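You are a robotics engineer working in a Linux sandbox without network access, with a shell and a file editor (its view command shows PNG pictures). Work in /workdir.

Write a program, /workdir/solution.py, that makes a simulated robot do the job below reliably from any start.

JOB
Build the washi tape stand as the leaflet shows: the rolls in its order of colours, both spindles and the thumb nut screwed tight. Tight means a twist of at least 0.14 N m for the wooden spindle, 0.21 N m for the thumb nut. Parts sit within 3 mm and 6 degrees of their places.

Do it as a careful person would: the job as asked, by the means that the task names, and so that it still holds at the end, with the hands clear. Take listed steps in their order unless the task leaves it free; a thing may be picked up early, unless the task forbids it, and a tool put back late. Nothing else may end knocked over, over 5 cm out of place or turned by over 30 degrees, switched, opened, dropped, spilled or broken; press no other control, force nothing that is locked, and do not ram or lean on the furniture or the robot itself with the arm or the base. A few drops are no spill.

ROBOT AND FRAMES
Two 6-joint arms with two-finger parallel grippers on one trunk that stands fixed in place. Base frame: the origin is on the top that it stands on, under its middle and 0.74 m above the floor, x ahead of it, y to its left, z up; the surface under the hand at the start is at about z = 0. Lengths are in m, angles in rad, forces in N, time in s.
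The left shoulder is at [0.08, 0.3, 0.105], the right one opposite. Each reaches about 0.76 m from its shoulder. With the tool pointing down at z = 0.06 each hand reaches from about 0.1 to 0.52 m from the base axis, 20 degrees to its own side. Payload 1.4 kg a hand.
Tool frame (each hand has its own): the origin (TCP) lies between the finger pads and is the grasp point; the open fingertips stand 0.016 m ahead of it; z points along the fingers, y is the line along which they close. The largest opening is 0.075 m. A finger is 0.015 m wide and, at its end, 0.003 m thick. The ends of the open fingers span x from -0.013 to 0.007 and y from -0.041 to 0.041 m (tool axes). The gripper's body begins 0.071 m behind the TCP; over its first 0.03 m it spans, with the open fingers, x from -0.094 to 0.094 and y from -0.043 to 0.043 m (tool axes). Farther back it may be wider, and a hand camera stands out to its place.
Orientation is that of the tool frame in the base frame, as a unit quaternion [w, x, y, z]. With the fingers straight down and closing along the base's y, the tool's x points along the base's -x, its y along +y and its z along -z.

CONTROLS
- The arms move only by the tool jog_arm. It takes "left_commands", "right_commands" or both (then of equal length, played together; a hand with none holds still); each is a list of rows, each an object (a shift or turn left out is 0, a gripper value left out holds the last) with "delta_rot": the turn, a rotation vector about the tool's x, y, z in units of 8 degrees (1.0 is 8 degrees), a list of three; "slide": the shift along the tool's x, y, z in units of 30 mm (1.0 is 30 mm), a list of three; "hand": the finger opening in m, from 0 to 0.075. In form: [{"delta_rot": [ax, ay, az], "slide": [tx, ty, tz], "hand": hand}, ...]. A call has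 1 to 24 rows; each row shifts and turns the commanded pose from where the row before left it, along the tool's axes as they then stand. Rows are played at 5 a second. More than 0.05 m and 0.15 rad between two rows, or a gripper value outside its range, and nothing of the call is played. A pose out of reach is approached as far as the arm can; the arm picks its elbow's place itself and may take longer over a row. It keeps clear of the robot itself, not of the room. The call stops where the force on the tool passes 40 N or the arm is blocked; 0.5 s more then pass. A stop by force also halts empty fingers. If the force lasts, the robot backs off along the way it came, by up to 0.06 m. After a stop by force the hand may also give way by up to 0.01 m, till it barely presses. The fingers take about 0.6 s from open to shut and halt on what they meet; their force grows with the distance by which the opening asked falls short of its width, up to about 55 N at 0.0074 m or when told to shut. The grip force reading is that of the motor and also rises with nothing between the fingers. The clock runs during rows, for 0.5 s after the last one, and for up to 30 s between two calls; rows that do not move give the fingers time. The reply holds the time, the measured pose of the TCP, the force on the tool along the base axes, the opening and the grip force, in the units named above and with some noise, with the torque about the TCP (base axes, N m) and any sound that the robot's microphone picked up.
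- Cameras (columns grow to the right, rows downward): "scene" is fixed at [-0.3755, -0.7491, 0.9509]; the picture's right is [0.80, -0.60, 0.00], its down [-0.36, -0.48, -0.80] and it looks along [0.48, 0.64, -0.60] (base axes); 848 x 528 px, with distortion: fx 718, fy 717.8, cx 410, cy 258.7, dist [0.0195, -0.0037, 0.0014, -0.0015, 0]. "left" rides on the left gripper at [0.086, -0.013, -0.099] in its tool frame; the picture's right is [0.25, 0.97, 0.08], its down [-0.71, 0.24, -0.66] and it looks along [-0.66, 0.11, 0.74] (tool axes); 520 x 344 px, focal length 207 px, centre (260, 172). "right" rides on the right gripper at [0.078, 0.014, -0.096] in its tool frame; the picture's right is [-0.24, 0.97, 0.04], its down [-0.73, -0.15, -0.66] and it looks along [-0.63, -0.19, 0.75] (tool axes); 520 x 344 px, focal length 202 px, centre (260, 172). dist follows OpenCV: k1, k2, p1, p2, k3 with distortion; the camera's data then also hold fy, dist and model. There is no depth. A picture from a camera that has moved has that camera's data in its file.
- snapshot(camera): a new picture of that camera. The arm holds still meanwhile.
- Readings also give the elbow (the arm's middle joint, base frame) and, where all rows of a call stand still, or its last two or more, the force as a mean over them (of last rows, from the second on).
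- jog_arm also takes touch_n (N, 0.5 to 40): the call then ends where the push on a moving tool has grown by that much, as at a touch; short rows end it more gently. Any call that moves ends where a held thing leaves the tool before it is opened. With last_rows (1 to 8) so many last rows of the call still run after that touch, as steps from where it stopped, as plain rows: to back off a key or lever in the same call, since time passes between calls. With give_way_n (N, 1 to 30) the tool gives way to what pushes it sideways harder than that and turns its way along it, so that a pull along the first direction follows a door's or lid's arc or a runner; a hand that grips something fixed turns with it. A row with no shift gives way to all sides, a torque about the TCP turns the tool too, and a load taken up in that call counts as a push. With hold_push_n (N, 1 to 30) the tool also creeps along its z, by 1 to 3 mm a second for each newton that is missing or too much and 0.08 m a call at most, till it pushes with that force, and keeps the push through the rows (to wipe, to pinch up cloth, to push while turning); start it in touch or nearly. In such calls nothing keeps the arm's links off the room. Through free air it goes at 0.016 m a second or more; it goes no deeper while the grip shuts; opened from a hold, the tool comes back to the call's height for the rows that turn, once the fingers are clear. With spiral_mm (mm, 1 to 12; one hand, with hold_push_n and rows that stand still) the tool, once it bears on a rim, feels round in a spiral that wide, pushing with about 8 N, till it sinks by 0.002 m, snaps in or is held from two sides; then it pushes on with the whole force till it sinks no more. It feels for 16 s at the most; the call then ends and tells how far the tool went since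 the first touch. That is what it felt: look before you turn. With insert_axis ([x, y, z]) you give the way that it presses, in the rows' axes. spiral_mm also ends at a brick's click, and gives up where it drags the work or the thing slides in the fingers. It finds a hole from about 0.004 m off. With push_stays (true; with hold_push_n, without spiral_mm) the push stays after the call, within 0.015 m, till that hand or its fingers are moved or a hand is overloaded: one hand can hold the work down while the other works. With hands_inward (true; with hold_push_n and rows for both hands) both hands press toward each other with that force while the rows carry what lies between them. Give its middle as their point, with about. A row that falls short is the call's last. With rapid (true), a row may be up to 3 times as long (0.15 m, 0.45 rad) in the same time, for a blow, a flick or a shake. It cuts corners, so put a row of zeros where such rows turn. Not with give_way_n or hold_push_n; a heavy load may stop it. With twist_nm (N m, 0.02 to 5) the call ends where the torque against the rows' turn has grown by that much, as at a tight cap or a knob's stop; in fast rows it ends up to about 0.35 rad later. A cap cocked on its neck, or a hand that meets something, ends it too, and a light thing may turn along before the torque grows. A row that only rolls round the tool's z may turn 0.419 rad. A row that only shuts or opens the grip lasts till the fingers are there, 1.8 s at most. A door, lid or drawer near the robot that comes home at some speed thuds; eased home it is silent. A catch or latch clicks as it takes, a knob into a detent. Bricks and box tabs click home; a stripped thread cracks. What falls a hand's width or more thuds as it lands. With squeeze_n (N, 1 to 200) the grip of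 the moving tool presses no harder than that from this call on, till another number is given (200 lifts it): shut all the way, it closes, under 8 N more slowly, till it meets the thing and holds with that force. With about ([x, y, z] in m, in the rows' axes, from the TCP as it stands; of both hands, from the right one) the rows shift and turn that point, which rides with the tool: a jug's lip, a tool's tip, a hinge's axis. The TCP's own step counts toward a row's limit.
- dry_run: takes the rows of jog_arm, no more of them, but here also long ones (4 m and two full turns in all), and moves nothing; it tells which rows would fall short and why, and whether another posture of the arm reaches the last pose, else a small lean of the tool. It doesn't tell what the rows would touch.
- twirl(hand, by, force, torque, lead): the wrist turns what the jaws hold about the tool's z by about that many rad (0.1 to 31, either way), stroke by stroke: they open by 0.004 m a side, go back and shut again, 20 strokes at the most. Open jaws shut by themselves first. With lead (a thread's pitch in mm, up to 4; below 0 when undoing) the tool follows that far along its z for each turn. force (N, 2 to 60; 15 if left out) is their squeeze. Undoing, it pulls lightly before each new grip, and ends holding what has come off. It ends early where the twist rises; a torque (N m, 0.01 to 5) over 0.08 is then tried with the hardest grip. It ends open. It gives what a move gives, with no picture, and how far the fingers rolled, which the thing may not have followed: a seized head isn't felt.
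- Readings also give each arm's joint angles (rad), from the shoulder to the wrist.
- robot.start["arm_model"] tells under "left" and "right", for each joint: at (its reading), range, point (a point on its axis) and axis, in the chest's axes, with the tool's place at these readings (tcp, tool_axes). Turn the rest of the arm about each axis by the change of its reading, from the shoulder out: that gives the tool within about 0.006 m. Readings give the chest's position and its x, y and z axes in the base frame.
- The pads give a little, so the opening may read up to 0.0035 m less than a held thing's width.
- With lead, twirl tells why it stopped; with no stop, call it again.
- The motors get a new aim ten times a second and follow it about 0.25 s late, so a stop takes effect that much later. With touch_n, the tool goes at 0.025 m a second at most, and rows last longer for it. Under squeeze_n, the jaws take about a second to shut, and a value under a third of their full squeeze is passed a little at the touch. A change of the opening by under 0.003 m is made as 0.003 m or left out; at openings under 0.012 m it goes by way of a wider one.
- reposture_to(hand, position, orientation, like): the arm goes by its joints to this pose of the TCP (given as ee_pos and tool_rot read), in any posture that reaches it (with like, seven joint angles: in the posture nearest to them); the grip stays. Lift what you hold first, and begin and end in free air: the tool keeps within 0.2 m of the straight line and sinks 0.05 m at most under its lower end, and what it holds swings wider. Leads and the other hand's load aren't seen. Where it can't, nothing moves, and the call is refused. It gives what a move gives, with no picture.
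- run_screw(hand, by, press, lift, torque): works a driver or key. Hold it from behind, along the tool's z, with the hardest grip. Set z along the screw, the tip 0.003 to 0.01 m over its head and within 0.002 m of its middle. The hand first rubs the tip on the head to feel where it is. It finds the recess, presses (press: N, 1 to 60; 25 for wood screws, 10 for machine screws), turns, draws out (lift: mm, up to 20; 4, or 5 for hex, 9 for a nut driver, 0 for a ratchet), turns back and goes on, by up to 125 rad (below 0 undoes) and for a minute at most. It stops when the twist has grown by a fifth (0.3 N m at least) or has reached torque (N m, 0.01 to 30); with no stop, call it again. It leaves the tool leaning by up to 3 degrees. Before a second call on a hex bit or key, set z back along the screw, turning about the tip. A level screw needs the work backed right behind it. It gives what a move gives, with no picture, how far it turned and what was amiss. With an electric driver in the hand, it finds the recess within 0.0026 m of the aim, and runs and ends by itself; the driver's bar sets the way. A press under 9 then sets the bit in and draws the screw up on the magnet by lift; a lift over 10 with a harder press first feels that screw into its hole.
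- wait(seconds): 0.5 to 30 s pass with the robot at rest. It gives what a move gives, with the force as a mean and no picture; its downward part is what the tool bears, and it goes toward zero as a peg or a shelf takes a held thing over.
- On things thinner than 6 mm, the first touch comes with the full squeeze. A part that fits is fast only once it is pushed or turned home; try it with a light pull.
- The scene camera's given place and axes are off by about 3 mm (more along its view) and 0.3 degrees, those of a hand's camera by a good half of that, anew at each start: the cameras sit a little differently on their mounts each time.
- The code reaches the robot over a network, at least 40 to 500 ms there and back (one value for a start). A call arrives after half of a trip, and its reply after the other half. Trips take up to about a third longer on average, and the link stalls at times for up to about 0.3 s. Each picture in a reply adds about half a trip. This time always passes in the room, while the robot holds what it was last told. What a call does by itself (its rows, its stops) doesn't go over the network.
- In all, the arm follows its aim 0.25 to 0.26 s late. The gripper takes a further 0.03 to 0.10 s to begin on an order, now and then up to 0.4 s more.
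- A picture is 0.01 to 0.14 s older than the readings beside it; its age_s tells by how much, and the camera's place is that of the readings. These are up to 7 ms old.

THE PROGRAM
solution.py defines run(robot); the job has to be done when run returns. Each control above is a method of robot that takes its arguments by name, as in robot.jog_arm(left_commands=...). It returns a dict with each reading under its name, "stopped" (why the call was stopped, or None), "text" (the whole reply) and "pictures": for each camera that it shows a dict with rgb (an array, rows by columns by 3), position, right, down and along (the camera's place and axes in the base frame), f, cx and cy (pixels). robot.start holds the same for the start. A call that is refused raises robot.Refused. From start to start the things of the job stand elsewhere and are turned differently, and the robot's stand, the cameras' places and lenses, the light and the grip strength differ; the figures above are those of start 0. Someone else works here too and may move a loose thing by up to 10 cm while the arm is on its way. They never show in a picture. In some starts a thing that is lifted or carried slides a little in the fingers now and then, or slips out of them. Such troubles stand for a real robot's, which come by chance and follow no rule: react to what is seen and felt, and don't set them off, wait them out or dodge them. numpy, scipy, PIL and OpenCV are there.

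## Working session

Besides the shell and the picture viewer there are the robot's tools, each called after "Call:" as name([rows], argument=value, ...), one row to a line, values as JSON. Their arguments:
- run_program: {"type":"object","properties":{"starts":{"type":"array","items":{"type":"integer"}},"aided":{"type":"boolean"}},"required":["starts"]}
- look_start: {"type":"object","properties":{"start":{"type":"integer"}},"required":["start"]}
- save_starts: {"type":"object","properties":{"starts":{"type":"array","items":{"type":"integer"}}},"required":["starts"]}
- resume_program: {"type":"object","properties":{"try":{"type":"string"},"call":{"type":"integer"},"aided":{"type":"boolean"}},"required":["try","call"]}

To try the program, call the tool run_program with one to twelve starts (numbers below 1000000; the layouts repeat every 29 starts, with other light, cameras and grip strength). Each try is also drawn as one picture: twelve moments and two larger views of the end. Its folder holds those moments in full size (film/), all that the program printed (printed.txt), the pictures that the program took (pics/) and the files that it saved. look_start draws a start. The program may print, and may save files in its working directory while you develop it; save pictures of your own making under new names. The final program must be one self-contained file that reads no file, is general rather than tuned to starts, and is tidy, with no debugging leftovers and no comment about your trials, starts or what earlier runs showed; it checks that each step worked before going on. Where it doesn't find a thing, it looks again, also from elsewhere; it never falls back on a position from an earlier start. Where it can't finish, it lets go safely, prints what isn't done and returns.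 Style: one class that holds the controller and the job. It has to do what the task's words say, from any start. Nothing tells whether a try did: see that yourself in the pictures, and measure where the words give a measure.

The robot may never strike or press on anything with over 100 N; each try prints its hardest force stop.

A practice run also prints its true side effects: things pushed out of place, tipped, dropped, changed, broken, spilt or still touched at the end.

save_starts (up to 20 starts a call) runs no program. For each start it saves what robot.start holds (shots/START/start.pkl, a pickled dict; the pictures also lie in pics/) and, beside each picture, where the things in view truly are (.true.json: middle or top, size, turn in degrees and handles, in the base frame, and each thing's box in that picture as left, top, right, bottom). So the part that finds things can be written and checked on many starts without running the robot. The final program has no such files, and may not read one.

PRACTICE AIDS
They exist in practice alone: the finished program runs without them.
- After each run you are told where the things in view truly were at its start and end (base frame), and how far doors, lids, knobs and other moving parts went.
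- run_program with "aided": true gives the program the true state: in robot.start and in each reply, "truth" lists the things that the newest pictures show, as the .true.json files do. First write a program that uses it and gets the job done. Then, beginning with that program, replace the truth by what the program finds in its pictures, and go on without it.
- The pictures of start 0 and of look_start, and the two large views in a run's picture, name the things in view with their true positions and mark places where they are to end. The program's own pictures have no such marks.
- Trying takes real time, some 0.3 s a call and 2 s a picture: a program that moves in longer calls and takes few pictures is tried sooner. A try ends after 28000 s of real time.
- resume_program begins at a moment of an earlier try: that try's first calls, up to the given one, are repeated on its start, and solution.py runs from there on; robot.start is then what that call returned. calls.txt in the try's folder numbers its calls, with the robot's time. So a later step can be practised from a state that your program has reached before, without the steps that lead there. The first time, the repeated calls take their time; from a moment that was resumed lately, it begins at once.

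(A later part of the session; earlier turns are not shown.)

View /workdir/runs/020_start131/film.png

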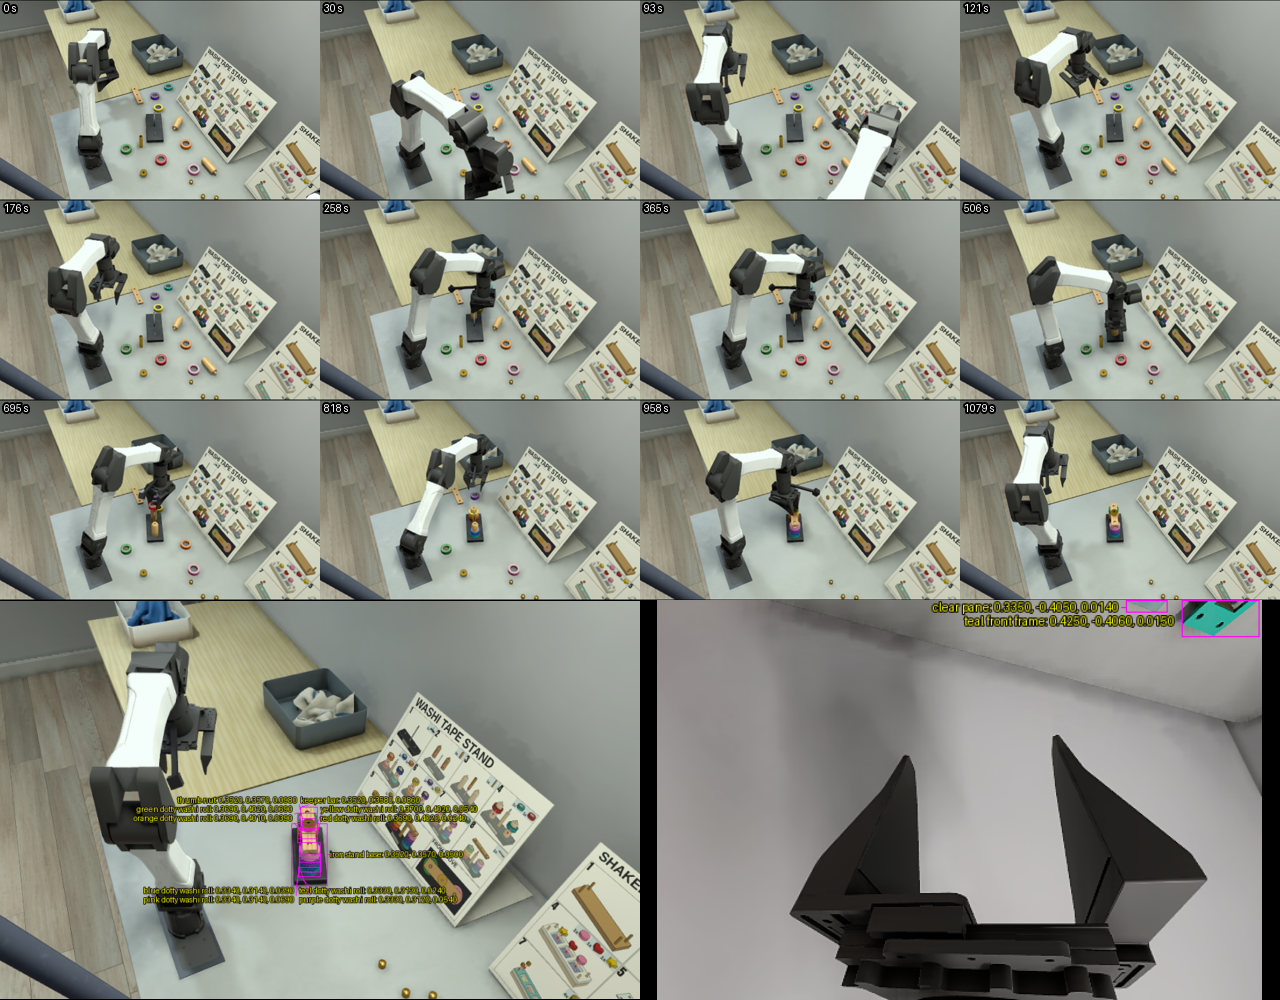

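```bash
cd /workdir && ls && wc -l src/*.py && cat build.py && cat full.py && cat dev.py
```

```text
__pycache__
build.py
c1.py
c2.py
c3.py
c4.py
c5.py
core.py
d1.py
d2.py
d3.py
d4.py
dev.py
e1.py
e2.py
e3.py
e4.py
ed.py
f1.py
f2.py
final.py
full.py
g1.py
g10.py
g2.py
g3.py
g4.py
g5.py
g6.py
g7.py
g8.py
g9.py
lib0.py
mktruth.py
mont.py
mv.py
o.sh
ov.py
par.sh
pics
plot.py
rp.py
runs
sh.py
shots
solution.py
src
start0
tmp
tr.py
v1.py
v2.py
v3.py
v4.py
v5.py
v6.py
vis0.py
  312 src/a_head.py
  299 src/b_ctrl.py
  246 src/c_see.py
  133 src/d_find.py
  180 src/e_move.py
  129 src/f_survey.py
  104 src/g_carry.py
  261 src/h_mount.py
 1664 total
import glob,sys,ast,inspect,re,builtins,textwrap
src=''.join(open(f).read() for f in sorted(glob.glob('/workdir/src/*.py')))
open('/workdir/core.py','w').write(src)
final=''.join(l for l in src.splitlines(True) if not l.rstrip().endswith('#D'))
open('/workdir/final.py','w').write(final)
ns={};exec(final,ns);C=ns['StandBuilder'];tree=ast.parse(final)
stored={n.attr for n in ast.walk(tree) if isinstance(n,ast.Attribute) and isinstance(n.ctx,ast.Store)}
for n in ast.walk(tree):
    if isinstance(n,ast.Attribute) and isinstance(n.value,ast.Name) and n.value.id=='self' and not hasattr(C,n.attr) and n.attr not in stored: print('no attr',n.attr,n.lineno)
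    if isinstance(n,ast.Call):
        f=None
        if isinstance(n.func,ast.Attribute) and isinstance(n.func.value,ast.Name) and n.func.value.id=='self': f=getattr(C.__new__(C),n.func.attr,None)
        elif isinstance(n.func,ast.Name) and inspect.isfunction(ns.get(n.func.id)): f=ns[n.func.id]
        if f:
            k=sum(2 if isinstance(a,ast.Starred) else 1 for a in n.args)
            try: inspect.signature(f).bind(*range(k),**{w.arg:0 for w in n.keywords if w.arg})
            except TypeError as e: print('call',n.lineno,ast.unparse(n.func),e)
for fn in [n for n in ast.walk(tree) if isinstance(n,ast.FunctionDef) and n.col_offset<=4]:
    bound={n.id for n in ast.walk(fn) if isinstance(n,ast.Name) and not isinstance(n.ctx,ast.Load)}|{n.arg for n in ast.walk(fn) if isinstance(n,ast.arg)}|{n.name for n in ast.walk(fn) if isinstance(n,(ast.FunctionDef,ast.ExceptHandler)) and n is not fn}
    used={n.id for n in ast.walk(fn) if isinstance(n,ast.Name) and isinstance(n.ctx,ast.Load)}
    for x in used-bound-set(ns)-set(dir(builtins)): print('undefined',x,'in',fn.name)
    for x in bound-used-{'_',None}: print('unused',x,'in',fn.name)
for name in [k for k in list(ns)+list(C.__dict__) if not k.startswith('__')]:
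    if len(re.findall(r'\b'+name+r'\b',final))<2 and name!='run': print('unused name',name)
import sys,glob; sys.path.insert(0,'/workdir')
from dev import *
def main(r): StandBuilder(r).build()
def run(robot): harness(robot,main)
"""Development harness: logging proxy, checkpoints."""
import sys,pickle,time,os,traceback
sys.path.insert(0,'/workdir')
from core import *
import core
np.set_printoptions(precision=2,suppress=True,linewidth=220)
class Proxy:
    dry=False
    def __init__(s,robot):
        s._r=robot;s.start=dict(robot.start);s.Refused=robot.Refused
        s.log=[('start',{},s.start)];s.last=s.start;s.truth=s.start.get('truth');s.base=0
    def __getattr__(s,name):
        def f(**k):
            r=getattr(s._r,name)(**k);s.log.append((name,k,r))
            if 'time' in r: s.last=r
            if r.get('truth'): s.truth=r['truth']
            extra=[x for x in r.get('text','').split('\n') if x and not x.startswith(('left','right','chest','time'))]
            if name!='snapshot' and any(w in ' '.join(extra) for w in('hear','sound','thud','crack','click','stop','short')): print('TEXT',s.n,extra)
            return r
        return f
    @property
    def n(s): return s.base+len(s.log)-1
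def fmt(x):
    if isinstance(x,(float,np.floating)): return '%.2f'%x
    if isinstance(x,np.ndarray): return '['+' '.join(('%.1f' if np.abs(x).max()>1.001 else '%.2f')%v for v in x.ravel())+']'
    if isinstance(x,(tuple,list)): return '('+' '.join(fmt(v) for v in x)+')'
    return str(x)
def say(b,*a): print('#%d %.0fs'%(b.robot.n,b.robot.last['time']),*[fmt(x) for x in a],flush=True)
STATES=[]
def said(b,v,arm):
    h=arm.held;sc=v.scores;v.seen={k:bool(x>=MATCH) for k,x in sc.items()}
    STATES.append((b.robot.n,v.p,v.R,v.gap,{p.name:b._frame(p) for p in b._known_parts()},dict(v.seen),sc))
    b.say(' look',sum(x==True for x in v.seen.values()),'base',sc.get('base'),[(n[:6],sc[n]) for n,x in v.seen.items() if x==False],*(('held',sc.get(h.name),h.p*1e3,h.R[:2,2]*57.3) if h else ()))
def where(b,part,seat=None):
    p,R=b._frame(part);l=(p-b.base.p)@b.base.R
    l[0]-=np.round(l[0]/STUD_OFFSET)*STUD_OFFSET
    return l*1e3,R[:2,2]*57.3
def true(b,part):
    p,R=b._frame(part);key=part.name.split()[0] if part.kind=='roll' else ''
    L=[t for t in b.robot.truth or [] if key in t['name'] and part.kind in t['name']]
    if not L: return ''
    t=min(L,key=lambda t:length(p[:2]-t['centre'][:2]));return 'T',np.r_[t['centre'][:2],t['foot_top_z'][0]]*1e3,int(t['yaw']),t['tilt']
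def checkpoint(b,tag):
    r=b.robot;b.robot=None
    pickle.dump((r.n,b),open(f'ck_{r.n}.pkl','wb'));b.robot=r
    b.say('== STEP',tag)
for f in (say,said,where,true,checkpoint): setattr(StandBuilder,f.__name__,f)
def restore(robot,path):
    n,b=pickle.load(open(path,'rb'));b.robot=robot;robot.base=n
    for part in b.parts: part.shape=SHAPES[part.kind]
    return b
def harness(robot,main):
    so=sys.stdout;sys.stdout=open('out.txt','w',buffering=1)
    r=Proxy(robot)
    try: main(r)
    except Exception:
        traceback.print_exc(file=sys.stdout);print(traceback.format_exc()[-400:],file=so)
    for n,a,x in r.log:
        for p in x.get('pictures',{}).values(): p['rgb']=cv2.imencode('.png',p['rgb'])[1]
    pickle.dump(r.log,open('log.pkl','wb'));pickle.dump((r.base,STATES),open('states.pkl','wb'))
    sys.stdout=so
```

```bash
cd /workdir && cat src/a_*.py src/b_*.py
```

```text
"""Builds the washi tape stand of the leaflet.

The parts are found by fitting their outlines to the pictures. One Kalman filter holds the parts' poses together with
the errors of the arms' readings and of the cameras' mounts, so that every picture also calibrates the robot.
All poses are in the table frame: the base frame, shifted so that the table top is z = 0.
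"""
from contextlib import contextmanager
from types import SimpleNamespace as Record

import cv2
import numpy as np
from scipy.spatial.transform import Rotation

# The kit, in metres.
PLATE_HALF = (0.080, 0.035)
PLATE_TOP = 0.018
LABEL_HALF = 0.030
ROD_TOP = 0.1015
STUD_TOP = 0.027
STUD_OFFSET = 0.048
SPINDLE_RADIUS = 0.014
SPINDLE_SHOULDER = 0.064
SPINDLE_LENGTH = 0.073
TUBE_RADIUS = 0.007
TUBE_LENGTH = 0.0645
ROLL_RADIUS = 0.022
ROLL_HEIGHT = 0.015
CORE_RADIUS = 0.0165
BAR_HALF = (0.065, 0.014)
BAR_HEIGHT = 0.010
NUT_RADIUS = 0.0136
NUT_HEIGHT = 0.014
THREAD_PITCH = 0.0008
THREAD_LENGTH = 0.006
SPINDLE_TWIST = 0.14
NUT_TWIST = 0.21

# The leaflet's rolls from the bottom up, as (left, right) for someone who faces the label on the base.
ROLL_LAYERS = (("red", "teal"), ("orange", "blue"), ("yellow", "purple"), ("green", "pink"))
# The height over which a hand is clear of all that may stand on the table.
ABOVE_ALL = ROD_TOP + 0.015
# Hues in degrees, in a picture that is balanced so that the table is grey.
HUES = {"red": 3, "orange": 26, "yellow": 52, "green": 124, "teal": 182, "blue": 227, "purple": 273, "pink": 337,
        "wood": 35, "brass": 43}

# The part of the table that is mapped, and how near the leaflets behind the kit are taken to stand until they are seen.
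CELL = 0.004
TABLE = np.mgrid[-0.04:0.68:CELL, -0.36:0.68:CELL, 0:1][..., 0].transpose(1, 2, 0)
NEAREST_WALL = 0.41
CLUTTER_HEIGHT = 0.04

GAMMA = 1.6
# The shares of a part's outline that have to lie on edges for it to count as seen, and below which it counts as missed.
MATCH, MISMATCH = 0.6, 0.45

UP = np.array([0.0, 0.0, 1.0])
TOOL_DOWN = np.diag([-1.0, 1.0, -1.0])
FINGERTIP = 0.016
FULL_OPENING = 0.075
# The point between the pads, in the tool frame, that is put on a part's axis.
PINCH = np.array([-0.001, 0.0, 0.009])
# For each kind of part: its width in the jaws, how high up it is pinched, and how hard (N).
GRIPS = {"spindle": Record(width=0.028, height=0.050, squeeze=40), "tube": Record(width=0.014, height=0.040, squeeze=40),
         "roll": Record(width=0.044, height=0.0100, squeeze=20), "bar": Record(width=0.028, height=0.0085, squeeze=40),
         "nut": Record(width=0.0275, height=0.0100, squeeze=40)}
# The angles between the tool and a part's axis that a grasp may have, and the turns about that axis.
TILTS = np.radians([way * tilt for tilt in (0, 7, 14, 21, 28, 35, 45, 52, 60, 70, 80, 90, 100, 115) for way in (1, -1)][1:])
TURN_STEP = np.pi / 12
# By how much each joint trails its aim through friction, and the play of the first joint (rad).
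JOINT_LAG = np.array([0.004, 0.008, 0.01, 0.009, 0.007, 0.007])
SHOULDER_PLAY = 0.002

# An arm's share of the filter state, and the spread of each entry before anything has been seen.
OFFSET, STAND, MOUNT, FLEX, SLACK = slice(0, 6), slice(6, 12), slice(12, 18), slice(18, 24), slice(24, 30)
ARM_SPREAD = np.array([0.02, 0.02, 0.03, 0.05, 0.05, 0.08] + [0.01] * 3 + [0.015] * 3 + [0.002] * 3 + [0.004] * 3
                      + [1e-6, 0.001, 0.002, 0.006, 0.006, 0.008] + [0.001, 0.0007, 0.0007, 0.0015, 0.0015, 0.0015])
SCENE_SPREAD = np.array([0.004, 0.004, 0.008, 0.006, 0.006, 0.006])


def spin(vector):
    """The rotation matrix of a rotation vector."""
    return Rotation.from_rotvec(np.array(vector, float)).as_matrix()


def rotation_vector(matrix):
    return Rotation.from_matrix(matrix).as_rotvec()


def about(axis, angle):
    """Rotation matrices about the x, y or z axis, for one angle or an array of them."""
    k = "xyz".index(axis)
    i, j = (k + 1) % 3, (k + 2) % 3
    matrix = np.zeros(np.shape(angle) + (3, 3))
    matrix[..., k, k] = 1
    matrix[..., i, i] = matrix[..., j, j] = np.cos(angle)
    matrix[..., j, i] = np.sin(angle)
    matrix[..., i, j] = -np.sin(angle)
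    return matrix


def length(vectors):
    return np.sqrt(np.einsum("...i,...i", vectors, vectors))


def unit(vectors):
    return vectors / (length(vectors)[..., None] + 1e-12)


def wrap(angle):
    return (angle + np.pi) % (2 * np.pi) - np.pi


def heading(vector):
    return np.arctan2(vector[..., 1], vector[..., 0])


def twists(origin, axes, point):
    """How `point` shifts and turns as a frame at `origin` shifts along and turns about its `axes` (6 x 6)."""
    return np.block([[axes, np.cross(axes.T, point - origin).T], [np.zeros((3, 3)), axes]])


def sweep(profile, half=(0.0, 0.0), at=0.0, marked=()):
    """Edge samples of the surface that a (radius, height) profile sweeps round an upright axis or a rectangle.

    A row holds the point, its stretch of the edge, the normals of the two faces that meet there, and the way in which
    it gets darker across the edge. That last is set only at the `marked` corners of the profile, which show even
    where they are no part of the silhouette.
    """
    centres, angles = [], []
    corners = np.array([[1, 1], [-1, 1], [-1, -1], [1, -1], [1, 1]]) * half
    for k in range(4):
        for angle in np.linspace(0, np.pi / 2, 3 if half[0] else 12, endpoint=False):
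            centres.append(corners[k])
            angles.append(k * np.pi / 2 + angle)
        for share in np.linspace(0, 1, int(length(corners[k + 1] - corners[k]) / 0.003), endpoint=False):
            centres.append(corners[k] + share * (corners[k + 1] - corners[k]))
            angles.append((k + 1) * np.pi / 2)
    centres = np.c_[centres, np.zeros(len(angles))] + [at, 0, 0]
    radial = np.c_[np.cos(angles), np.sin(angles), np.zeros(len(angles))]
    profile = np.array(profile, float)
    slopes = unit(np.diff(profile, axis=0))
    rings = [centres + r * radial + z * UP for r, z in profile]
    faces = [dz * radial - dr * UP for dr, dz in slopes]
    rows = []
    for i in range(1, len(profile) - 1):
        stretch = (np.roll(rings[i], -1, 0) - np.roll(rings[i], 1, 0)) / 2
        wall = faces[i] if abs(slopes[i, 1]) > abs(slopes[i - 1, 1]) else faces[i - 1]
        rows.append(np.stack([rings[i], stretch, faces[i - 1], faces[i], unit(wall * [1, 1, 0]) * (i in marked)], 1))
    for i, face in enumerate(faces):
        count = int(np.ceil((profile[i + 1, 1] - profile[i, 1]) / 0.003)) if slopes[i, 1] > 0.1 else 0
        sides = unit(face + np.roll(face, 1, 0)), unit(face + np.roll(face, -1, 0))
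        for k in range(count):
            stretch = (rings[i + 1] - rings[i]) / count
            rows.append(np.stack([rings[i] + (k + 0.5) * stretch, stretch, *sides, 0 * face], 1))
    return np.concatenate(rows)


def hole(radius, height, at=0.0):
    """The rim of a hole in a top face."""
    return sweep([(radius + 0.001, height), (radius, height), (0, height - 0.0001)], at=at, marked=[1])


def border(radius, height):
    """The circle in a top face at which a part's colour ends. It is marked twice over, and counts as silhouette."""
    return hole(radius, height) * np.c_[[1, 1, 1, 1, 2]]


def solid(low, high, radius, half=(0.0, 0.0), at=(0.0, 0.0), bore=-1.0):
    """An upright cylinder, ring or box."""
    return Record(low=low, high=high, radius=radius, half=np.array(half), at=np.array(at), bore=bore)


def distance_to(solids, points):
    """The signed distance from points to the nearest of some solids."""
    nearest = np.full(points.shape[:-1], np.inf)
    for body in solids:
        beyond = np.abs(points[..., :2] - body.at) - body.half
        out = length(np.maximum(beyond, 0)) + np.minimum(np.maximum(beyond[..., 0], beyond[..., 1]), 0)
        side = np.maximum(out - body.radius, body.bore - out)
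        end = np.maximum(body.low - points[..., 2], points[..., 2] - body.high)
        inside = np.minimum(np.maximum(side, end), 0)
        nearest = np.minimum(nearest, np.hypot(np.maximum(side, 0), np.maximum(end, 0)) + inside)
    return nearest


def shape(edges, solids):
    edges = np.concatenate(edges)
    height = max(body.high for body in solids)
    middle = UP * (edges[:, 0, 2].min() + edges[:, 0, 2].max()) / 2
    size = max(length(edges[:, 0] - middle).max(), height - middle[2])
    return Record(edges=edges, solids=solids, height=height, middle=middle, size=size)


def drum(radius, top, bottom=0.0, half=(0.0, 0.0), marked=(2,)):
    return sweep([(radius - 0.001, bottom), (radius, bottom), (radius, top), (radius - 0.001, top)], half, marked=marked)


def plate():
    """The edges of the base, without those that the pale label on one of its sides may blur."""
    edges = drum(0, PLATE_TOP - 0.0003, 0.0033, np.subtract(PLATE_HALF, 0.0003), marked=())
    return edges[(np.abs(edges[:, 0, 0]) > LABEL_HALF + 0.002) | (edges[:, 0, 2] > 0.01)]


# Each part has its origin in the middle of its underside, as it sits in the finished stand.
SHAPES = {
    "base": shape([plate()],
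                  [solid(0.003, PLATE_TOP, 0, PLATE_HALF), solid(0, ROD_TOP, 0.003),
                   solid(0, STUD_TOP, 0.003, at=(STUD_OFFSET, 0)), solid(0, STUD_TOP, 0.003, at=(-STUD_OFFSET, 0))]),
    "spindle": shape([sweep([(0.0035, 0.001), (0.0035, 0), (SPINDLE_RADIUS, 0), (SPINDLE_RADIUS, 0.060),
                             (0.011, SPINDLE_SHOULDER), (0.0035, SPINDLE_SHOULDER), (0.0035, 0.0715),
                             (0.002, SPINDLE_LENGTH), (0, SPINDLE_LENGTH)], marked=[1])],
                     [solid(0, 0.060, SPINDLE_RADIUS), solid(0, SPINDLE_SHOULDER, 0.011),
                      solid(0, SPINDLE_LENGTH, 0.0035)]),
    "tube": shape([drum(TUBE_RADIUS, TUBE_LENGTH), hole(0.003, TUBE_LENGTH)], [solid(0, TUBE_LENGTH, TUBE_RADIUS)]),
    "roll": shape([drum(ROLL_RADIUS, ROLL_HEIGHT, marked=()), border(CORE_RADIUS, ROLL_HEIGHT)],
                  [solid(0, ROLL_HEIGHT, ROLL_RADIUS, bore=0.015)]),
    "bar": shape([drum(0, BAR_HEIGHT, half=BAR_HALF), hole(0.003, BAR_HEIGHT),
                  hole(0.0043, BAR_HEIGHT, STUD_OFFSET), hole(0.0043, BAR_HEIGHT, -STUD_OFFSET)],
                 [solid(0, BAR_HEIGHT, 0, BAR_HALF)]),
    "nut": shape([drum(NUT_RADIUS, NUT_HEIGHT, 0.004), hole(0.0029, NUT_HEIGHT)], [solid(0, NUT_HEIGHT, NUT_RADIUS)]),
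}


def seat(x, z, entry, play, clear=0.0, twist=0.0):
    """A part's place in the base's frame.

    The part goes on over a top at the height `entry`, for which it has to be lined up to within `play`. Below `clear`
    nothing can catch it any more. If it is screwed on, it is tight at `twist`.
    """
    return Record(x=x, z=z, entry=entry, play=play, clear=clear, twist=twist)


def finger_section(z):
    """A finger's thickness and how far it flares toward the tool's -x, at a place along the tool's z."""
    thickness = np.interp(z, [-0.045, -0.0075, FINGERTIP], [0.0255, 0.008, 0.003])
    flare = np.interp(z, [-0.055, -0.04, -0.02, 0, FINGERTIP], [0.09, 0.055, 0.03, 0.014, 0.005])
    return thickness, flare


def inside_gripper(points, gap, margin):
    """Whether points in the tool frame lie in the fingers or in the gripper's body."""
    x, y, z = points[..., 0], np.abs(points[..., 1]), points[..., 2]
    thickness, flare = finger_section(z)
    finger = (z < FINGERTIP + margin) & (y > gap / 2 - margin) & (y < gap / 2 + thickness + margin)
    body = (z < -0.057 + margin) & (y < 0.045 + margin)
    return (finger | body) & (x < 0.007 + margin) & (x > -flare - margin)


def gripper_hull(gap, side):
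    """Balls that cover a gripper with its camera and wrist, as rows of (x, y, z, radius) in the tool frame."""
    balls = [(-0.044, 0, z, 0.05) for z in (-0.12, -0.16, -0.2)]
    balls += [(0.084 + u, -0.014 * side + y, -0.104 + u, 0.02) for u in (-0.03, -0.01, 0.01) for y in (-0.012, 0.012)]
    balls += [(x, y, -0.064, 0.009) for x in np.linspace(-0.088, 0.004, 9) for y in np.linspace(-0.039, 0.039, 8)]
    for z in (FINGERTIP, 0.008, 0, -0.009, -0.018, -0.027, -0.036, -0.045, -0.054):
        thickness, flare = min(0.003 + 0.37 * (FINGERTIP - z), 0.026), 0.005 + 1.22 * (FINGERTIP - z)
        across = gap / 2 + np.linspace(0, thickness, 2 + (thickness > 0.012))
        balls += [(x, y, z, 0.04 * (FINGERTIP - z)) for x in np.linspace(-flare, 0.006, int(flare / 0.009) + 2)
                  for y in np.r_[across, -across]]
    return np.array(balls)


def project(view, points):
    """The pixels (column, row) at which a view shows points."""
    local = (points - view.p) @ view.R
    flat = local[..., :2] / np.maximum(local[..., 2:], 1e-3)
    if view.dist is not None:
        k1, k2, p1, p2, k3 = view.dist
        x, y = flat[..., 0], flat[..., 1]
        r2 = np.minimum(x * x + y * y, 2.0)
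        gain = 1 + r2 * (k1 + r2 * (k2 + r2 * k3))
        flat = np.stack([x * gain + 2 * p1 * x * y + p2 * (r2 + 2 * x * x),
                         y * gain + p1 * (r2 + 2 * y * y) + 2 * p2 * x * y], -1)
    return flat * view.focal + view.centre


def cast(view, pixels, height):
    """Where the rays through pixels meet a level plane."""
    flat = (pixels - view.centre) / view.focal
    for _ in range(1 if view.dist is None else 3):
        rays = np.concatenate([flat, np.ones_like(flat[..., :1])], -1) @ view.R.T
        flat = flat + (pixels - project(view, view.p + rays)) / view.focal
    return view.p + rays * (height - view.p[2]) / np.minimum(rays[..., 2:], -0.02)


def pixel_motion(view, points, origin):
    """How the pixels of points move as their body shifts, and turns about `origin` (n x 2 x 6)."""
    local = (points - view.p) @ view.R
    depth = np.maximum(local[:, 2], 1e-3)[:, None, None]
    shift = (view.R.T[:2] - local[:, :2, None] / depth * view.R.T[2]) * view.focal[:, None] / depth
    return np.concatenate([shift, np.cross((points - origin)[:, None], shift)], -1)


def in_frame(view, pixels, margin=3):
    return ((pixels > margin) & (pixels < np.array(view.image.shape[1::-1]) - 1 - margin)).all(-1)


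def sample(image, pixels):
    """An image's values at a two-dimensional array of pixels."""
    return cv2.remap(image, np.clip(pixels, -9, 9999).astype(np.float32), None, cv2.INTER_LINEAR,
                     borderMode=cv2.BORDER_REPLICATE)


def chroma(colours):
    """Colours as complex numbers whose angle is the hue; grey is zero."""
    return colours @ np.exp(2j * np.pi / 3 * np.arange(3)).astype(np.complex64)


def hue_error(tints, colour):
    """How many degrees the hues of some chroma values lie from a named colour."""
    return np.abs(np.degrees(np.angle(tints * np.exp(-1j * np.radians(HUES[colour])))))


class StandBuilder:
    """The robot's controller, its picture of the table, and the job."""

    def __init__(self, robot):
        self.robot = robot
        self.arms = {name: self._make_arm(name, k) for k, name in enumerate(("left", "right"))}
        self.left, self.right = self.arms.values()
        self.busy = self.left
        self.scene_slot = slice(2 * len(ARM_SPREAD), 2 * len(ARM_SPREAD) + 6)
< truncated lines 322-337 >
...alse_alarms = set()
        self.errors = np.zeros(self.scene_slot.stop)
        self.covariance = np.zeros((self.parts[-1].slot.stop,) * 2)
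        self._doubt_calibration()
        self.table_colour = {}
        self.fixtures = [solid(0, 0.07, 0.055), solid(0, 0.115, 0.038), solid(0, 0.2, 0.037, at=(-0.02, 0)),
                         solid(0, 0.6, 0.05, at=(-0.07, 0))]
        for arm in self.arms.values():
            self.fixtures += [solid(0, 0.13, 0.04, at=arm.origin[:2]), solid(0, 0.012, 0, (0.04, 0.108), arm.origin[:2])]
        self.floor = ABOVE_ALL
        self.wall = np.full(TABLE.shape[1], NEAREST_WALL)
        self.bare = np.zeros(TABLE.shape[:2], bool)
        self.random = np.random.default_rng(0)
        self._read(robot.start)
        self.cameras = {name: self._describe_camera(arm) for name, arm in self.arms.items()}

    def _make_arm(self, name, index):
        """An arm's geometry, taken from the robot's model, and its changing state."""
        model = self.robot.start["arm_model"][name]
        joints = [0, 1, 3, 4, 5, 6]
        chest = np.array(self.robot.start["chest position"])
        q, points = np.array(model["at"])[joints], np.array(model["point"])[joints] + chest
        side = 1 if name == "left" else -1
        links = np.diff(points, axis=0) @ about("z", -side * q[0])
        pitch = q[1] + q[2] + q[3]
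        arm = Record(name=name, side=side, limits=np.array(model["range"])[joints],
                     origin=np.array([*points[0, :2], points[1, 2]]), shoulder=links[0, 0], upper=length(links[1]),
                     fore=length(links[2]), crook=q[1] + q[2] - np.arctan2(links[2, 0], links[2, 2]),
                     wrist=links[3] @ [np.sin(pitch), 0, np.cos(pitch)], tool=np.zeros(3),
                     slot=slice(index * len(ARM_SPREAD), (index + 1) * len(ARM_SPREAD)),
                     q=q, aim=None, moves=np.zeros(6), lag=JOINT_LAG, play=0.0, gap=FULL_OPENING, twist=0.0, held=None)
        wrist, axes = self._forward(arm, q)[:2]
        arm.tool = (model["tcp"] + chest - wrist) @ axes
        return arm

    def _make_part(self, name, kind, colour, place):
        """A part's pose (p, R) is given in the frame of its carrier: an arm, the base, or None for the table."""
        first = self.scene_slot.stop + 6 * len(self.parts)
        part = Record(name=name, kind=kind, colour=colour, shape=SHAPES[kind], slot=slice(first, first + 6),
                      seat=place, p=None, R=np.eye(3), carrier=None, misses=0)
        self.parts.append(part)
        return part

    # ---------------------------------------------------------------- kinematics

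    @staticmethod
    def _forward(arm, q):
        """The tool's pose as the robot reads it, and each joint's point and axis, for joint angles q."""
        turret = about("z", -arm.side * q[..., 0])
        points = [arm.origin + 0 * turret[..., 0], arm.origin + arm.shoulder * turret[..., 0]]
        pitch = q[..., 1] + q[..., 2] + q[..., 3]
        for link, angle in ((arm.upper, q[..., 1]), (arm.fore, q[..., 1] + q[..., 2] - arm.crook), (arm.wrist, pitch)):
            points.append(points[-1] + link * (turret @ about("y", angle))[..., 2])
        pitched = turret @ about("y", pitch - np.pi)
        leaned = pitched @ about("x", arm.side * (q[..., 4] - np.pi / 2))
        R = leaned @ about("z", arm.side * q[..., 5]) @ TOOL_DOWN
        axes = [-arm.side * turret[..., 2], *[turret[..., 1]] * 3, arm.side * pitched[..., 0], arm.side * leaned[..., 2]]
        return points[-1] + R @ arm.tool, R, np.stack(points + points[-1:], -2), np.stack(axes, -2)

    @staticmethod
    def _inverse(arm, p, R):
        """The joint angles for a tool pose as the robot reads it. Out of reach, the elbow is beyond its range."""
        wrist = p - R @ arm.tool - arm.origin
        azimuth = heading(wrist)
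        local = about("z", -azimuth) @ R @ TOOL_DOWN
        pitch = np.pi + np.arctan2(local[..., 0, 2], local[..., 2, 2])
        lean = np.arcsin(np.clip(-local[..., 1, 2], -1, 1))
        roll = np.arctan2(local[..., 1, 0], local[..., 1, 1])
        out = length(wrist[..., :2]) - arm.shoulder - arm.wrist * np.sin(pitch)
        up = wrist[..., 2] - arm.wrist * np.cos(pitch)
        bend = np.arccos(np.clip((out ** 2 + up ** 2 - arm.upper ** 2 - arm.fore ** 2) / (2 * arm.upper * arm.fore),
                                 -1, 1))
        shoulder = np.arctan2(out, up) - np.arctan2(arm.fore * np.sin(bend), arm.upper + arm.fore * np.cos(bend))
        elbow = np.where(bend > 0.05, bend + arm.crook, -1.0)
        return np.stack([-arm.side * azimuth, shoulder, elbow, pitch - shoulder - elbow,
                         np.pi / 2 + arm.side * lean, arm.side * roll], -1)

    @staticmethod
    def _leeway(arm, q):
        """How far joint angles are from the nearest end of a range; negative beyond it."""
        return np.minimum(q - arm.limits[:, 0], arm.limits[:, 1] - q).min(-1)

    def _gravity_load(self, arm, q):
        """Roughly the torque with which the arm's own weight bends each joint."""
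        p, R, points, axes = self._forward(arm, q)
        links = (points[..., 1:4, :] + points[..., 2:5, :]) / 2
        centres = np.concatenate([links, points[..., 5:, :], (p + R @ [-0.045, 0, -0.09])[..., None, :]], -2)
        weights = 9.81 * np.triu(np.tile([1.5, 1.0, 0.5, 0.4, 0.7], (6, 1)), -1)
        levers = weights @ centres - weights.sum(1)[:, None] * points
        return axes[..., 1] * levers[..., 0] - axes[..., 0] * levers[..., 1]

    def _joint_errors(self, arm, q):
        errors = self.errors[arm.slot]
        return errors[OFFSET] + errors[SLACK] + errors[FLEX] * self._gravity_load(arm, q) + np.eye(6)[0] * arm.play

    def _true_arm(self, arm, q):
        """Like _forward, but where the arm truly is when its joints read q."""
        p, R, points, axes = self._forward(arm, q + self._joint_errors(arm, q))
        stand = self.errors[arm.slot][STAND]
        turn = spin(stand[3:])
        shift = arm.origin + stand[:3] - turn @ arm.origin
        return p @ turn.T + shift, turn @ R, points @ turn.T + shift, axes @ turn.T

    def _tool(self, arm):
        return self._true_arm(arm, arm.q)[:2]

    def _joints_for(self, arm, p, R):
        """What the joints have to read for the tool to be truly at a pose."""
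        stand = self.errors[arm.slot][STAND]
        turn = spin(stand[3:])
        q = self._inverse(arm, (p - arm.origin - stand[:3]) @ turn + arm.origin, turn.T @ R)
        return q - self._joint_errors(arm, q - self._joint_errors(arm, q))

    # ---------------------------------------------------------------- the filter

    def _doubt_calibration(self):
        spread = np.concatenate([ARM_SPREAD, ARM_SPREAD, SCENE_SPREAD])
        self._set_doubt(slice(0, len(spread)), np.diag(spread ** 2))

    def _set_doubt(self, slot, covariance):
        self.covariance[slot] = 0
        self.covariance[:, slot] = 0
        self.covariance[slot, slot] = covariance

    def _add_doubt(self, part, spread):
        self.covariance[part.slot, part.slot] += np.diag(np.square(spread))

    def _is_arm(self, carrier):
        return carrier is self.left or carrier is self.right

    def _frame(self, carrier):
        """The pose of an arm's tool, of a part, or of the table (None)."""
        if carrier is None:
            return np.zeros(3), np.eye(3)
        if self._is_arm(carrier):
            return self._tool(carrier)
        p, R = self._frame(carrier.carrier)
        return p + R @ carrier.p, R @ carrier.R

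    def _frame_motion(self, carrier, point):
        """How a point that is fixed in a carrier's frame shifts and turns with the filter's state."""
        if carrier is None:
            return np.zeros((6, len(self.covariance)))
        if not self._is_arm(carrier):
            motion = self._frame_motion(carrier.carrier, point)
            motion[:, carrier.slot] = twists(self._frame(carrier)[0], self._frame(carrier.carrier)[1], point)
            return motion
        points, axes = self._true_arm(carrier, carrier.q)[2:]
        joints = np.vstack([np.cross(axes, point - points).T, axes.T])
        motion = self._frame_motion(None, point)
        own = motion[:, carrier.slot]
        own[:, OFFSET] = own[:, SLACK] = joints
        own[:, FLEX] = joints * self._gravity_load(carrier, carrier.q)
        own[:, STAND] = twists(carrier.origin, np.eye(3), point)
        return motion

    def _relative_motion(self, view, part, point):
        """How a point of a part (or of the table) moves against a view's camera with the filter's state."""
        motion = self._frame_motion(part, point) - self._frame_motion(view.arm, point)
        own = motion[:, view.arm.slot][:, MOUNT] if view.arm else motion[:, self.scene_slot]
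        own -= twists(view.p, view.R, point)
        return motion

    def _place_camera(self, view):
        error = self.errors[view.arm.slot][MOUNT] if view.arm else self.errors[self.scene_slot]
        p, R = self._frame(view.arm)
        view.p = p + R @ (view.mount_p + view.mount_R @ error[:3])
        view.R = R @ view.mount_R @ spin(error[3:])

    def _learn(self, motion, information, pull):
        """The Kalman update for a measurement of `motion @ state`, given in information form."""
        cross = self.covariance @ motion.T
        gain = cross @ np.linalg.inv(np.eye(len(motion)) + information @ motion @ cross)
        change = gain @ pull
        self.covariance -= gain @ information @ cross.T
        self.covariance = (self.covariance + self.covariance.T) / 2
        self.errors += change[:len(self.errors)]
        for part in self._known_parts():
            part.p = part.p + change[part.slot][:3]
            part.R = spin(change[part.slot][3:]) @ part.R

    def _loosen(self, arm, travel):
        """The slack in the joints is forgotten as the arm moves on."""
        slot = slice(arm.slot.start + SLACK.start, arm.slot.stop)
        kept = np.exp(-travel / 0.05)
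        self.errors[slot] *= kept
        self.covariance[slot] *= kept
        self.covariance[:, slot] *= kept
        self.covariance[slot, slot] += np.diag((1 - kept ** 2) * ARM_SPREAD[SLACK] ** 2)

    def _known_parts(self):
        return [part for part in self.parts if part.p is not None and (part.carrier is not self.base or self.base.p is not None)]

    def _hand_over(self, part, carrier):
        """Let a part ride with another carrier from now on, at the place where it is."""
        p, R = self._frame(part)
        origin, axes = self._frame(carrier)
        change = np.eye(len(self.covariance))
        change[part.slot] = twists(p, axes, p).T @ (self._frame_motion(part, p) - self._frame_motion(carrier, p))
        self.covariance = change @ self.covariance @ change.T
        part.p, part.R, part.carrier = (p - origin) @ axes, axes.T @ R, carrier

    @staticmethod
    def _resting_doubt(kind, R, shift, turn):
        """The covariance of a part that rests on the table; a round part's turn about its own axis is left out."""
        round_upright = kind not in ("base", "bar") and abs(R[2, 2]) > 0.7
        return np.diag(np.square([shift, shift, 0.0002, 0.002, 0.002, 0.002 if round_upright else turn]))

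    def _rest(self, part, p, R, shift=0.02, turn=0.1):
        """Take a part to rest on the table near a pose."""
        part.p, part.R, part.carrier = p, R, None
        self._set_doubt(part.slot, self._resting_doubt(part.kind, R, shift, turn))

    def _seat(self, part, height):
        """Take a part to be on the axis of its seat, at about a height."""
        part.p, part.R, part.carrier = np.array([part.seat.x, 0, height]), np.eye(3), self.base
        self._set_doubt(part.slot, np.diag(np.square([part.seat.play, part.seat.play, 0.001, 0.005, 0.005, 0.005])))

    # ---------------------------------------------------------------- the controls

    def _read(self, reply):
        for name, arm in self.arms.items():
            w, x, y, z = reply[f"{name}_tool_rot"]
            q = self._inverse(arm, np.array(reply[f"{name}_ee_pos"]), Rotation.from_quat([x, y, z, w]).as_matrix())
            self._loosen(arm, np.abs(q - arm.q).max())
            arm.play = np.clip(arm.play + arm.q[0] - q[0], -SHOULDER_PLAY, SHOULDER_PLAY)
            arm.q, arm.gap = q, reply[f"{name}_finger_gap"]
            arm.twist = reply[f"{name}_moment"][2]
            arm.force = np.array(reply[f"{name}_wrist_force"]) #D
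        return reply

    def _jog(self, arm, rows, **options):
        """Play rows on one arm, and tell whether it shied from the robot's body. A stop raises a RuntimeError."""
        shied = False
        for first in range(0, len(rows), 24):
            reply = self._read(self.robot.jog_arm(**{f"{arm.name}_commands": rows[first:first + 24]}, **options))
            if reply["stopped"]:
                arm.aim, arm.moves = None, np.zeros(6)
                raise RuntimeError(f"the {arm.name} arm was stopped: {reply['stopped']}")
            shied |= "would meet" in reply["text"]
        return shied

    def _rows(self, arm, postures):
        p, R = self._forward(arm, np.array(postures))[:2]
        return [{"slide": ((p[k + 1] - p[k]) @ R[k] / 0.03).tolist(),
                 "delta_rot": (rotation_vector(R[k].T @ R[k + 1]) / np.radians(8)).tolist()} for k in range(len(p) - 1)]

    def _follow(self, arm, path, opening=None, pace=0.045, free=True, **options):
        """Go through joint angles, aiming beyond each by as much as the joints' friction will hold them back.

        The rows are steps from the last aim, which is kept track of. Moves through `free` air refine it and the friction.
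        """
        last = arm.q
        aims = [arm.q if arm.aim is None else arm.aim]
        for q in path:
            sense = np.sign(q - last) * (np.abs(q - last) > 0.0008)
            aim = np.clip(q + sense * arm.lag, *arm.limits.T)
            p, R = self._forward(arm, np.linspace(aims[-1], aim, 9))[:2]
            turn = length(rotation_vector(R[1:] @ R[:-1].transpose(0, 2, 1))).max()
            count = int(8 * max(length(np.diff(p, axis=0)).max() / pace, turn / (0.3 if options.get('rapid') else 0.14))) + 1
            aims.extend(np.linspace(aims[-1], aim, count + 1)[1:])
            last = q
        rows = self._rows(arm, aims)
        if opening is not None:
            rows[0]["hand"] = float(opening)
        if self._jog(arm, rows, **options) and length(np.subtract(*self._forward(arm, np.array([arm.q, last]))[0])) > 0.005:
            arm.aim, arm.moves = None, np.zeros(6)
            raise RuntimeError(f"the {arm.name} arm would meet the robot's body")
        arm.aim = aims[-1]
        if free:
            miss = np.clip(arm.q - last, -0.03, 0.03) * np.abs(sense)
            arm.moves += np.abs(sense)
            arm.aim = arm.aim + miss * np.maximum(1 / (arm.moves + 0.5), 0.2)
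            arm.lag = np.clip(arm.lag - 0.06 * sense * miss * (arm.moves > 2), 0.4 * JOINT_LAG, 2 * JOINT_LAG)
```

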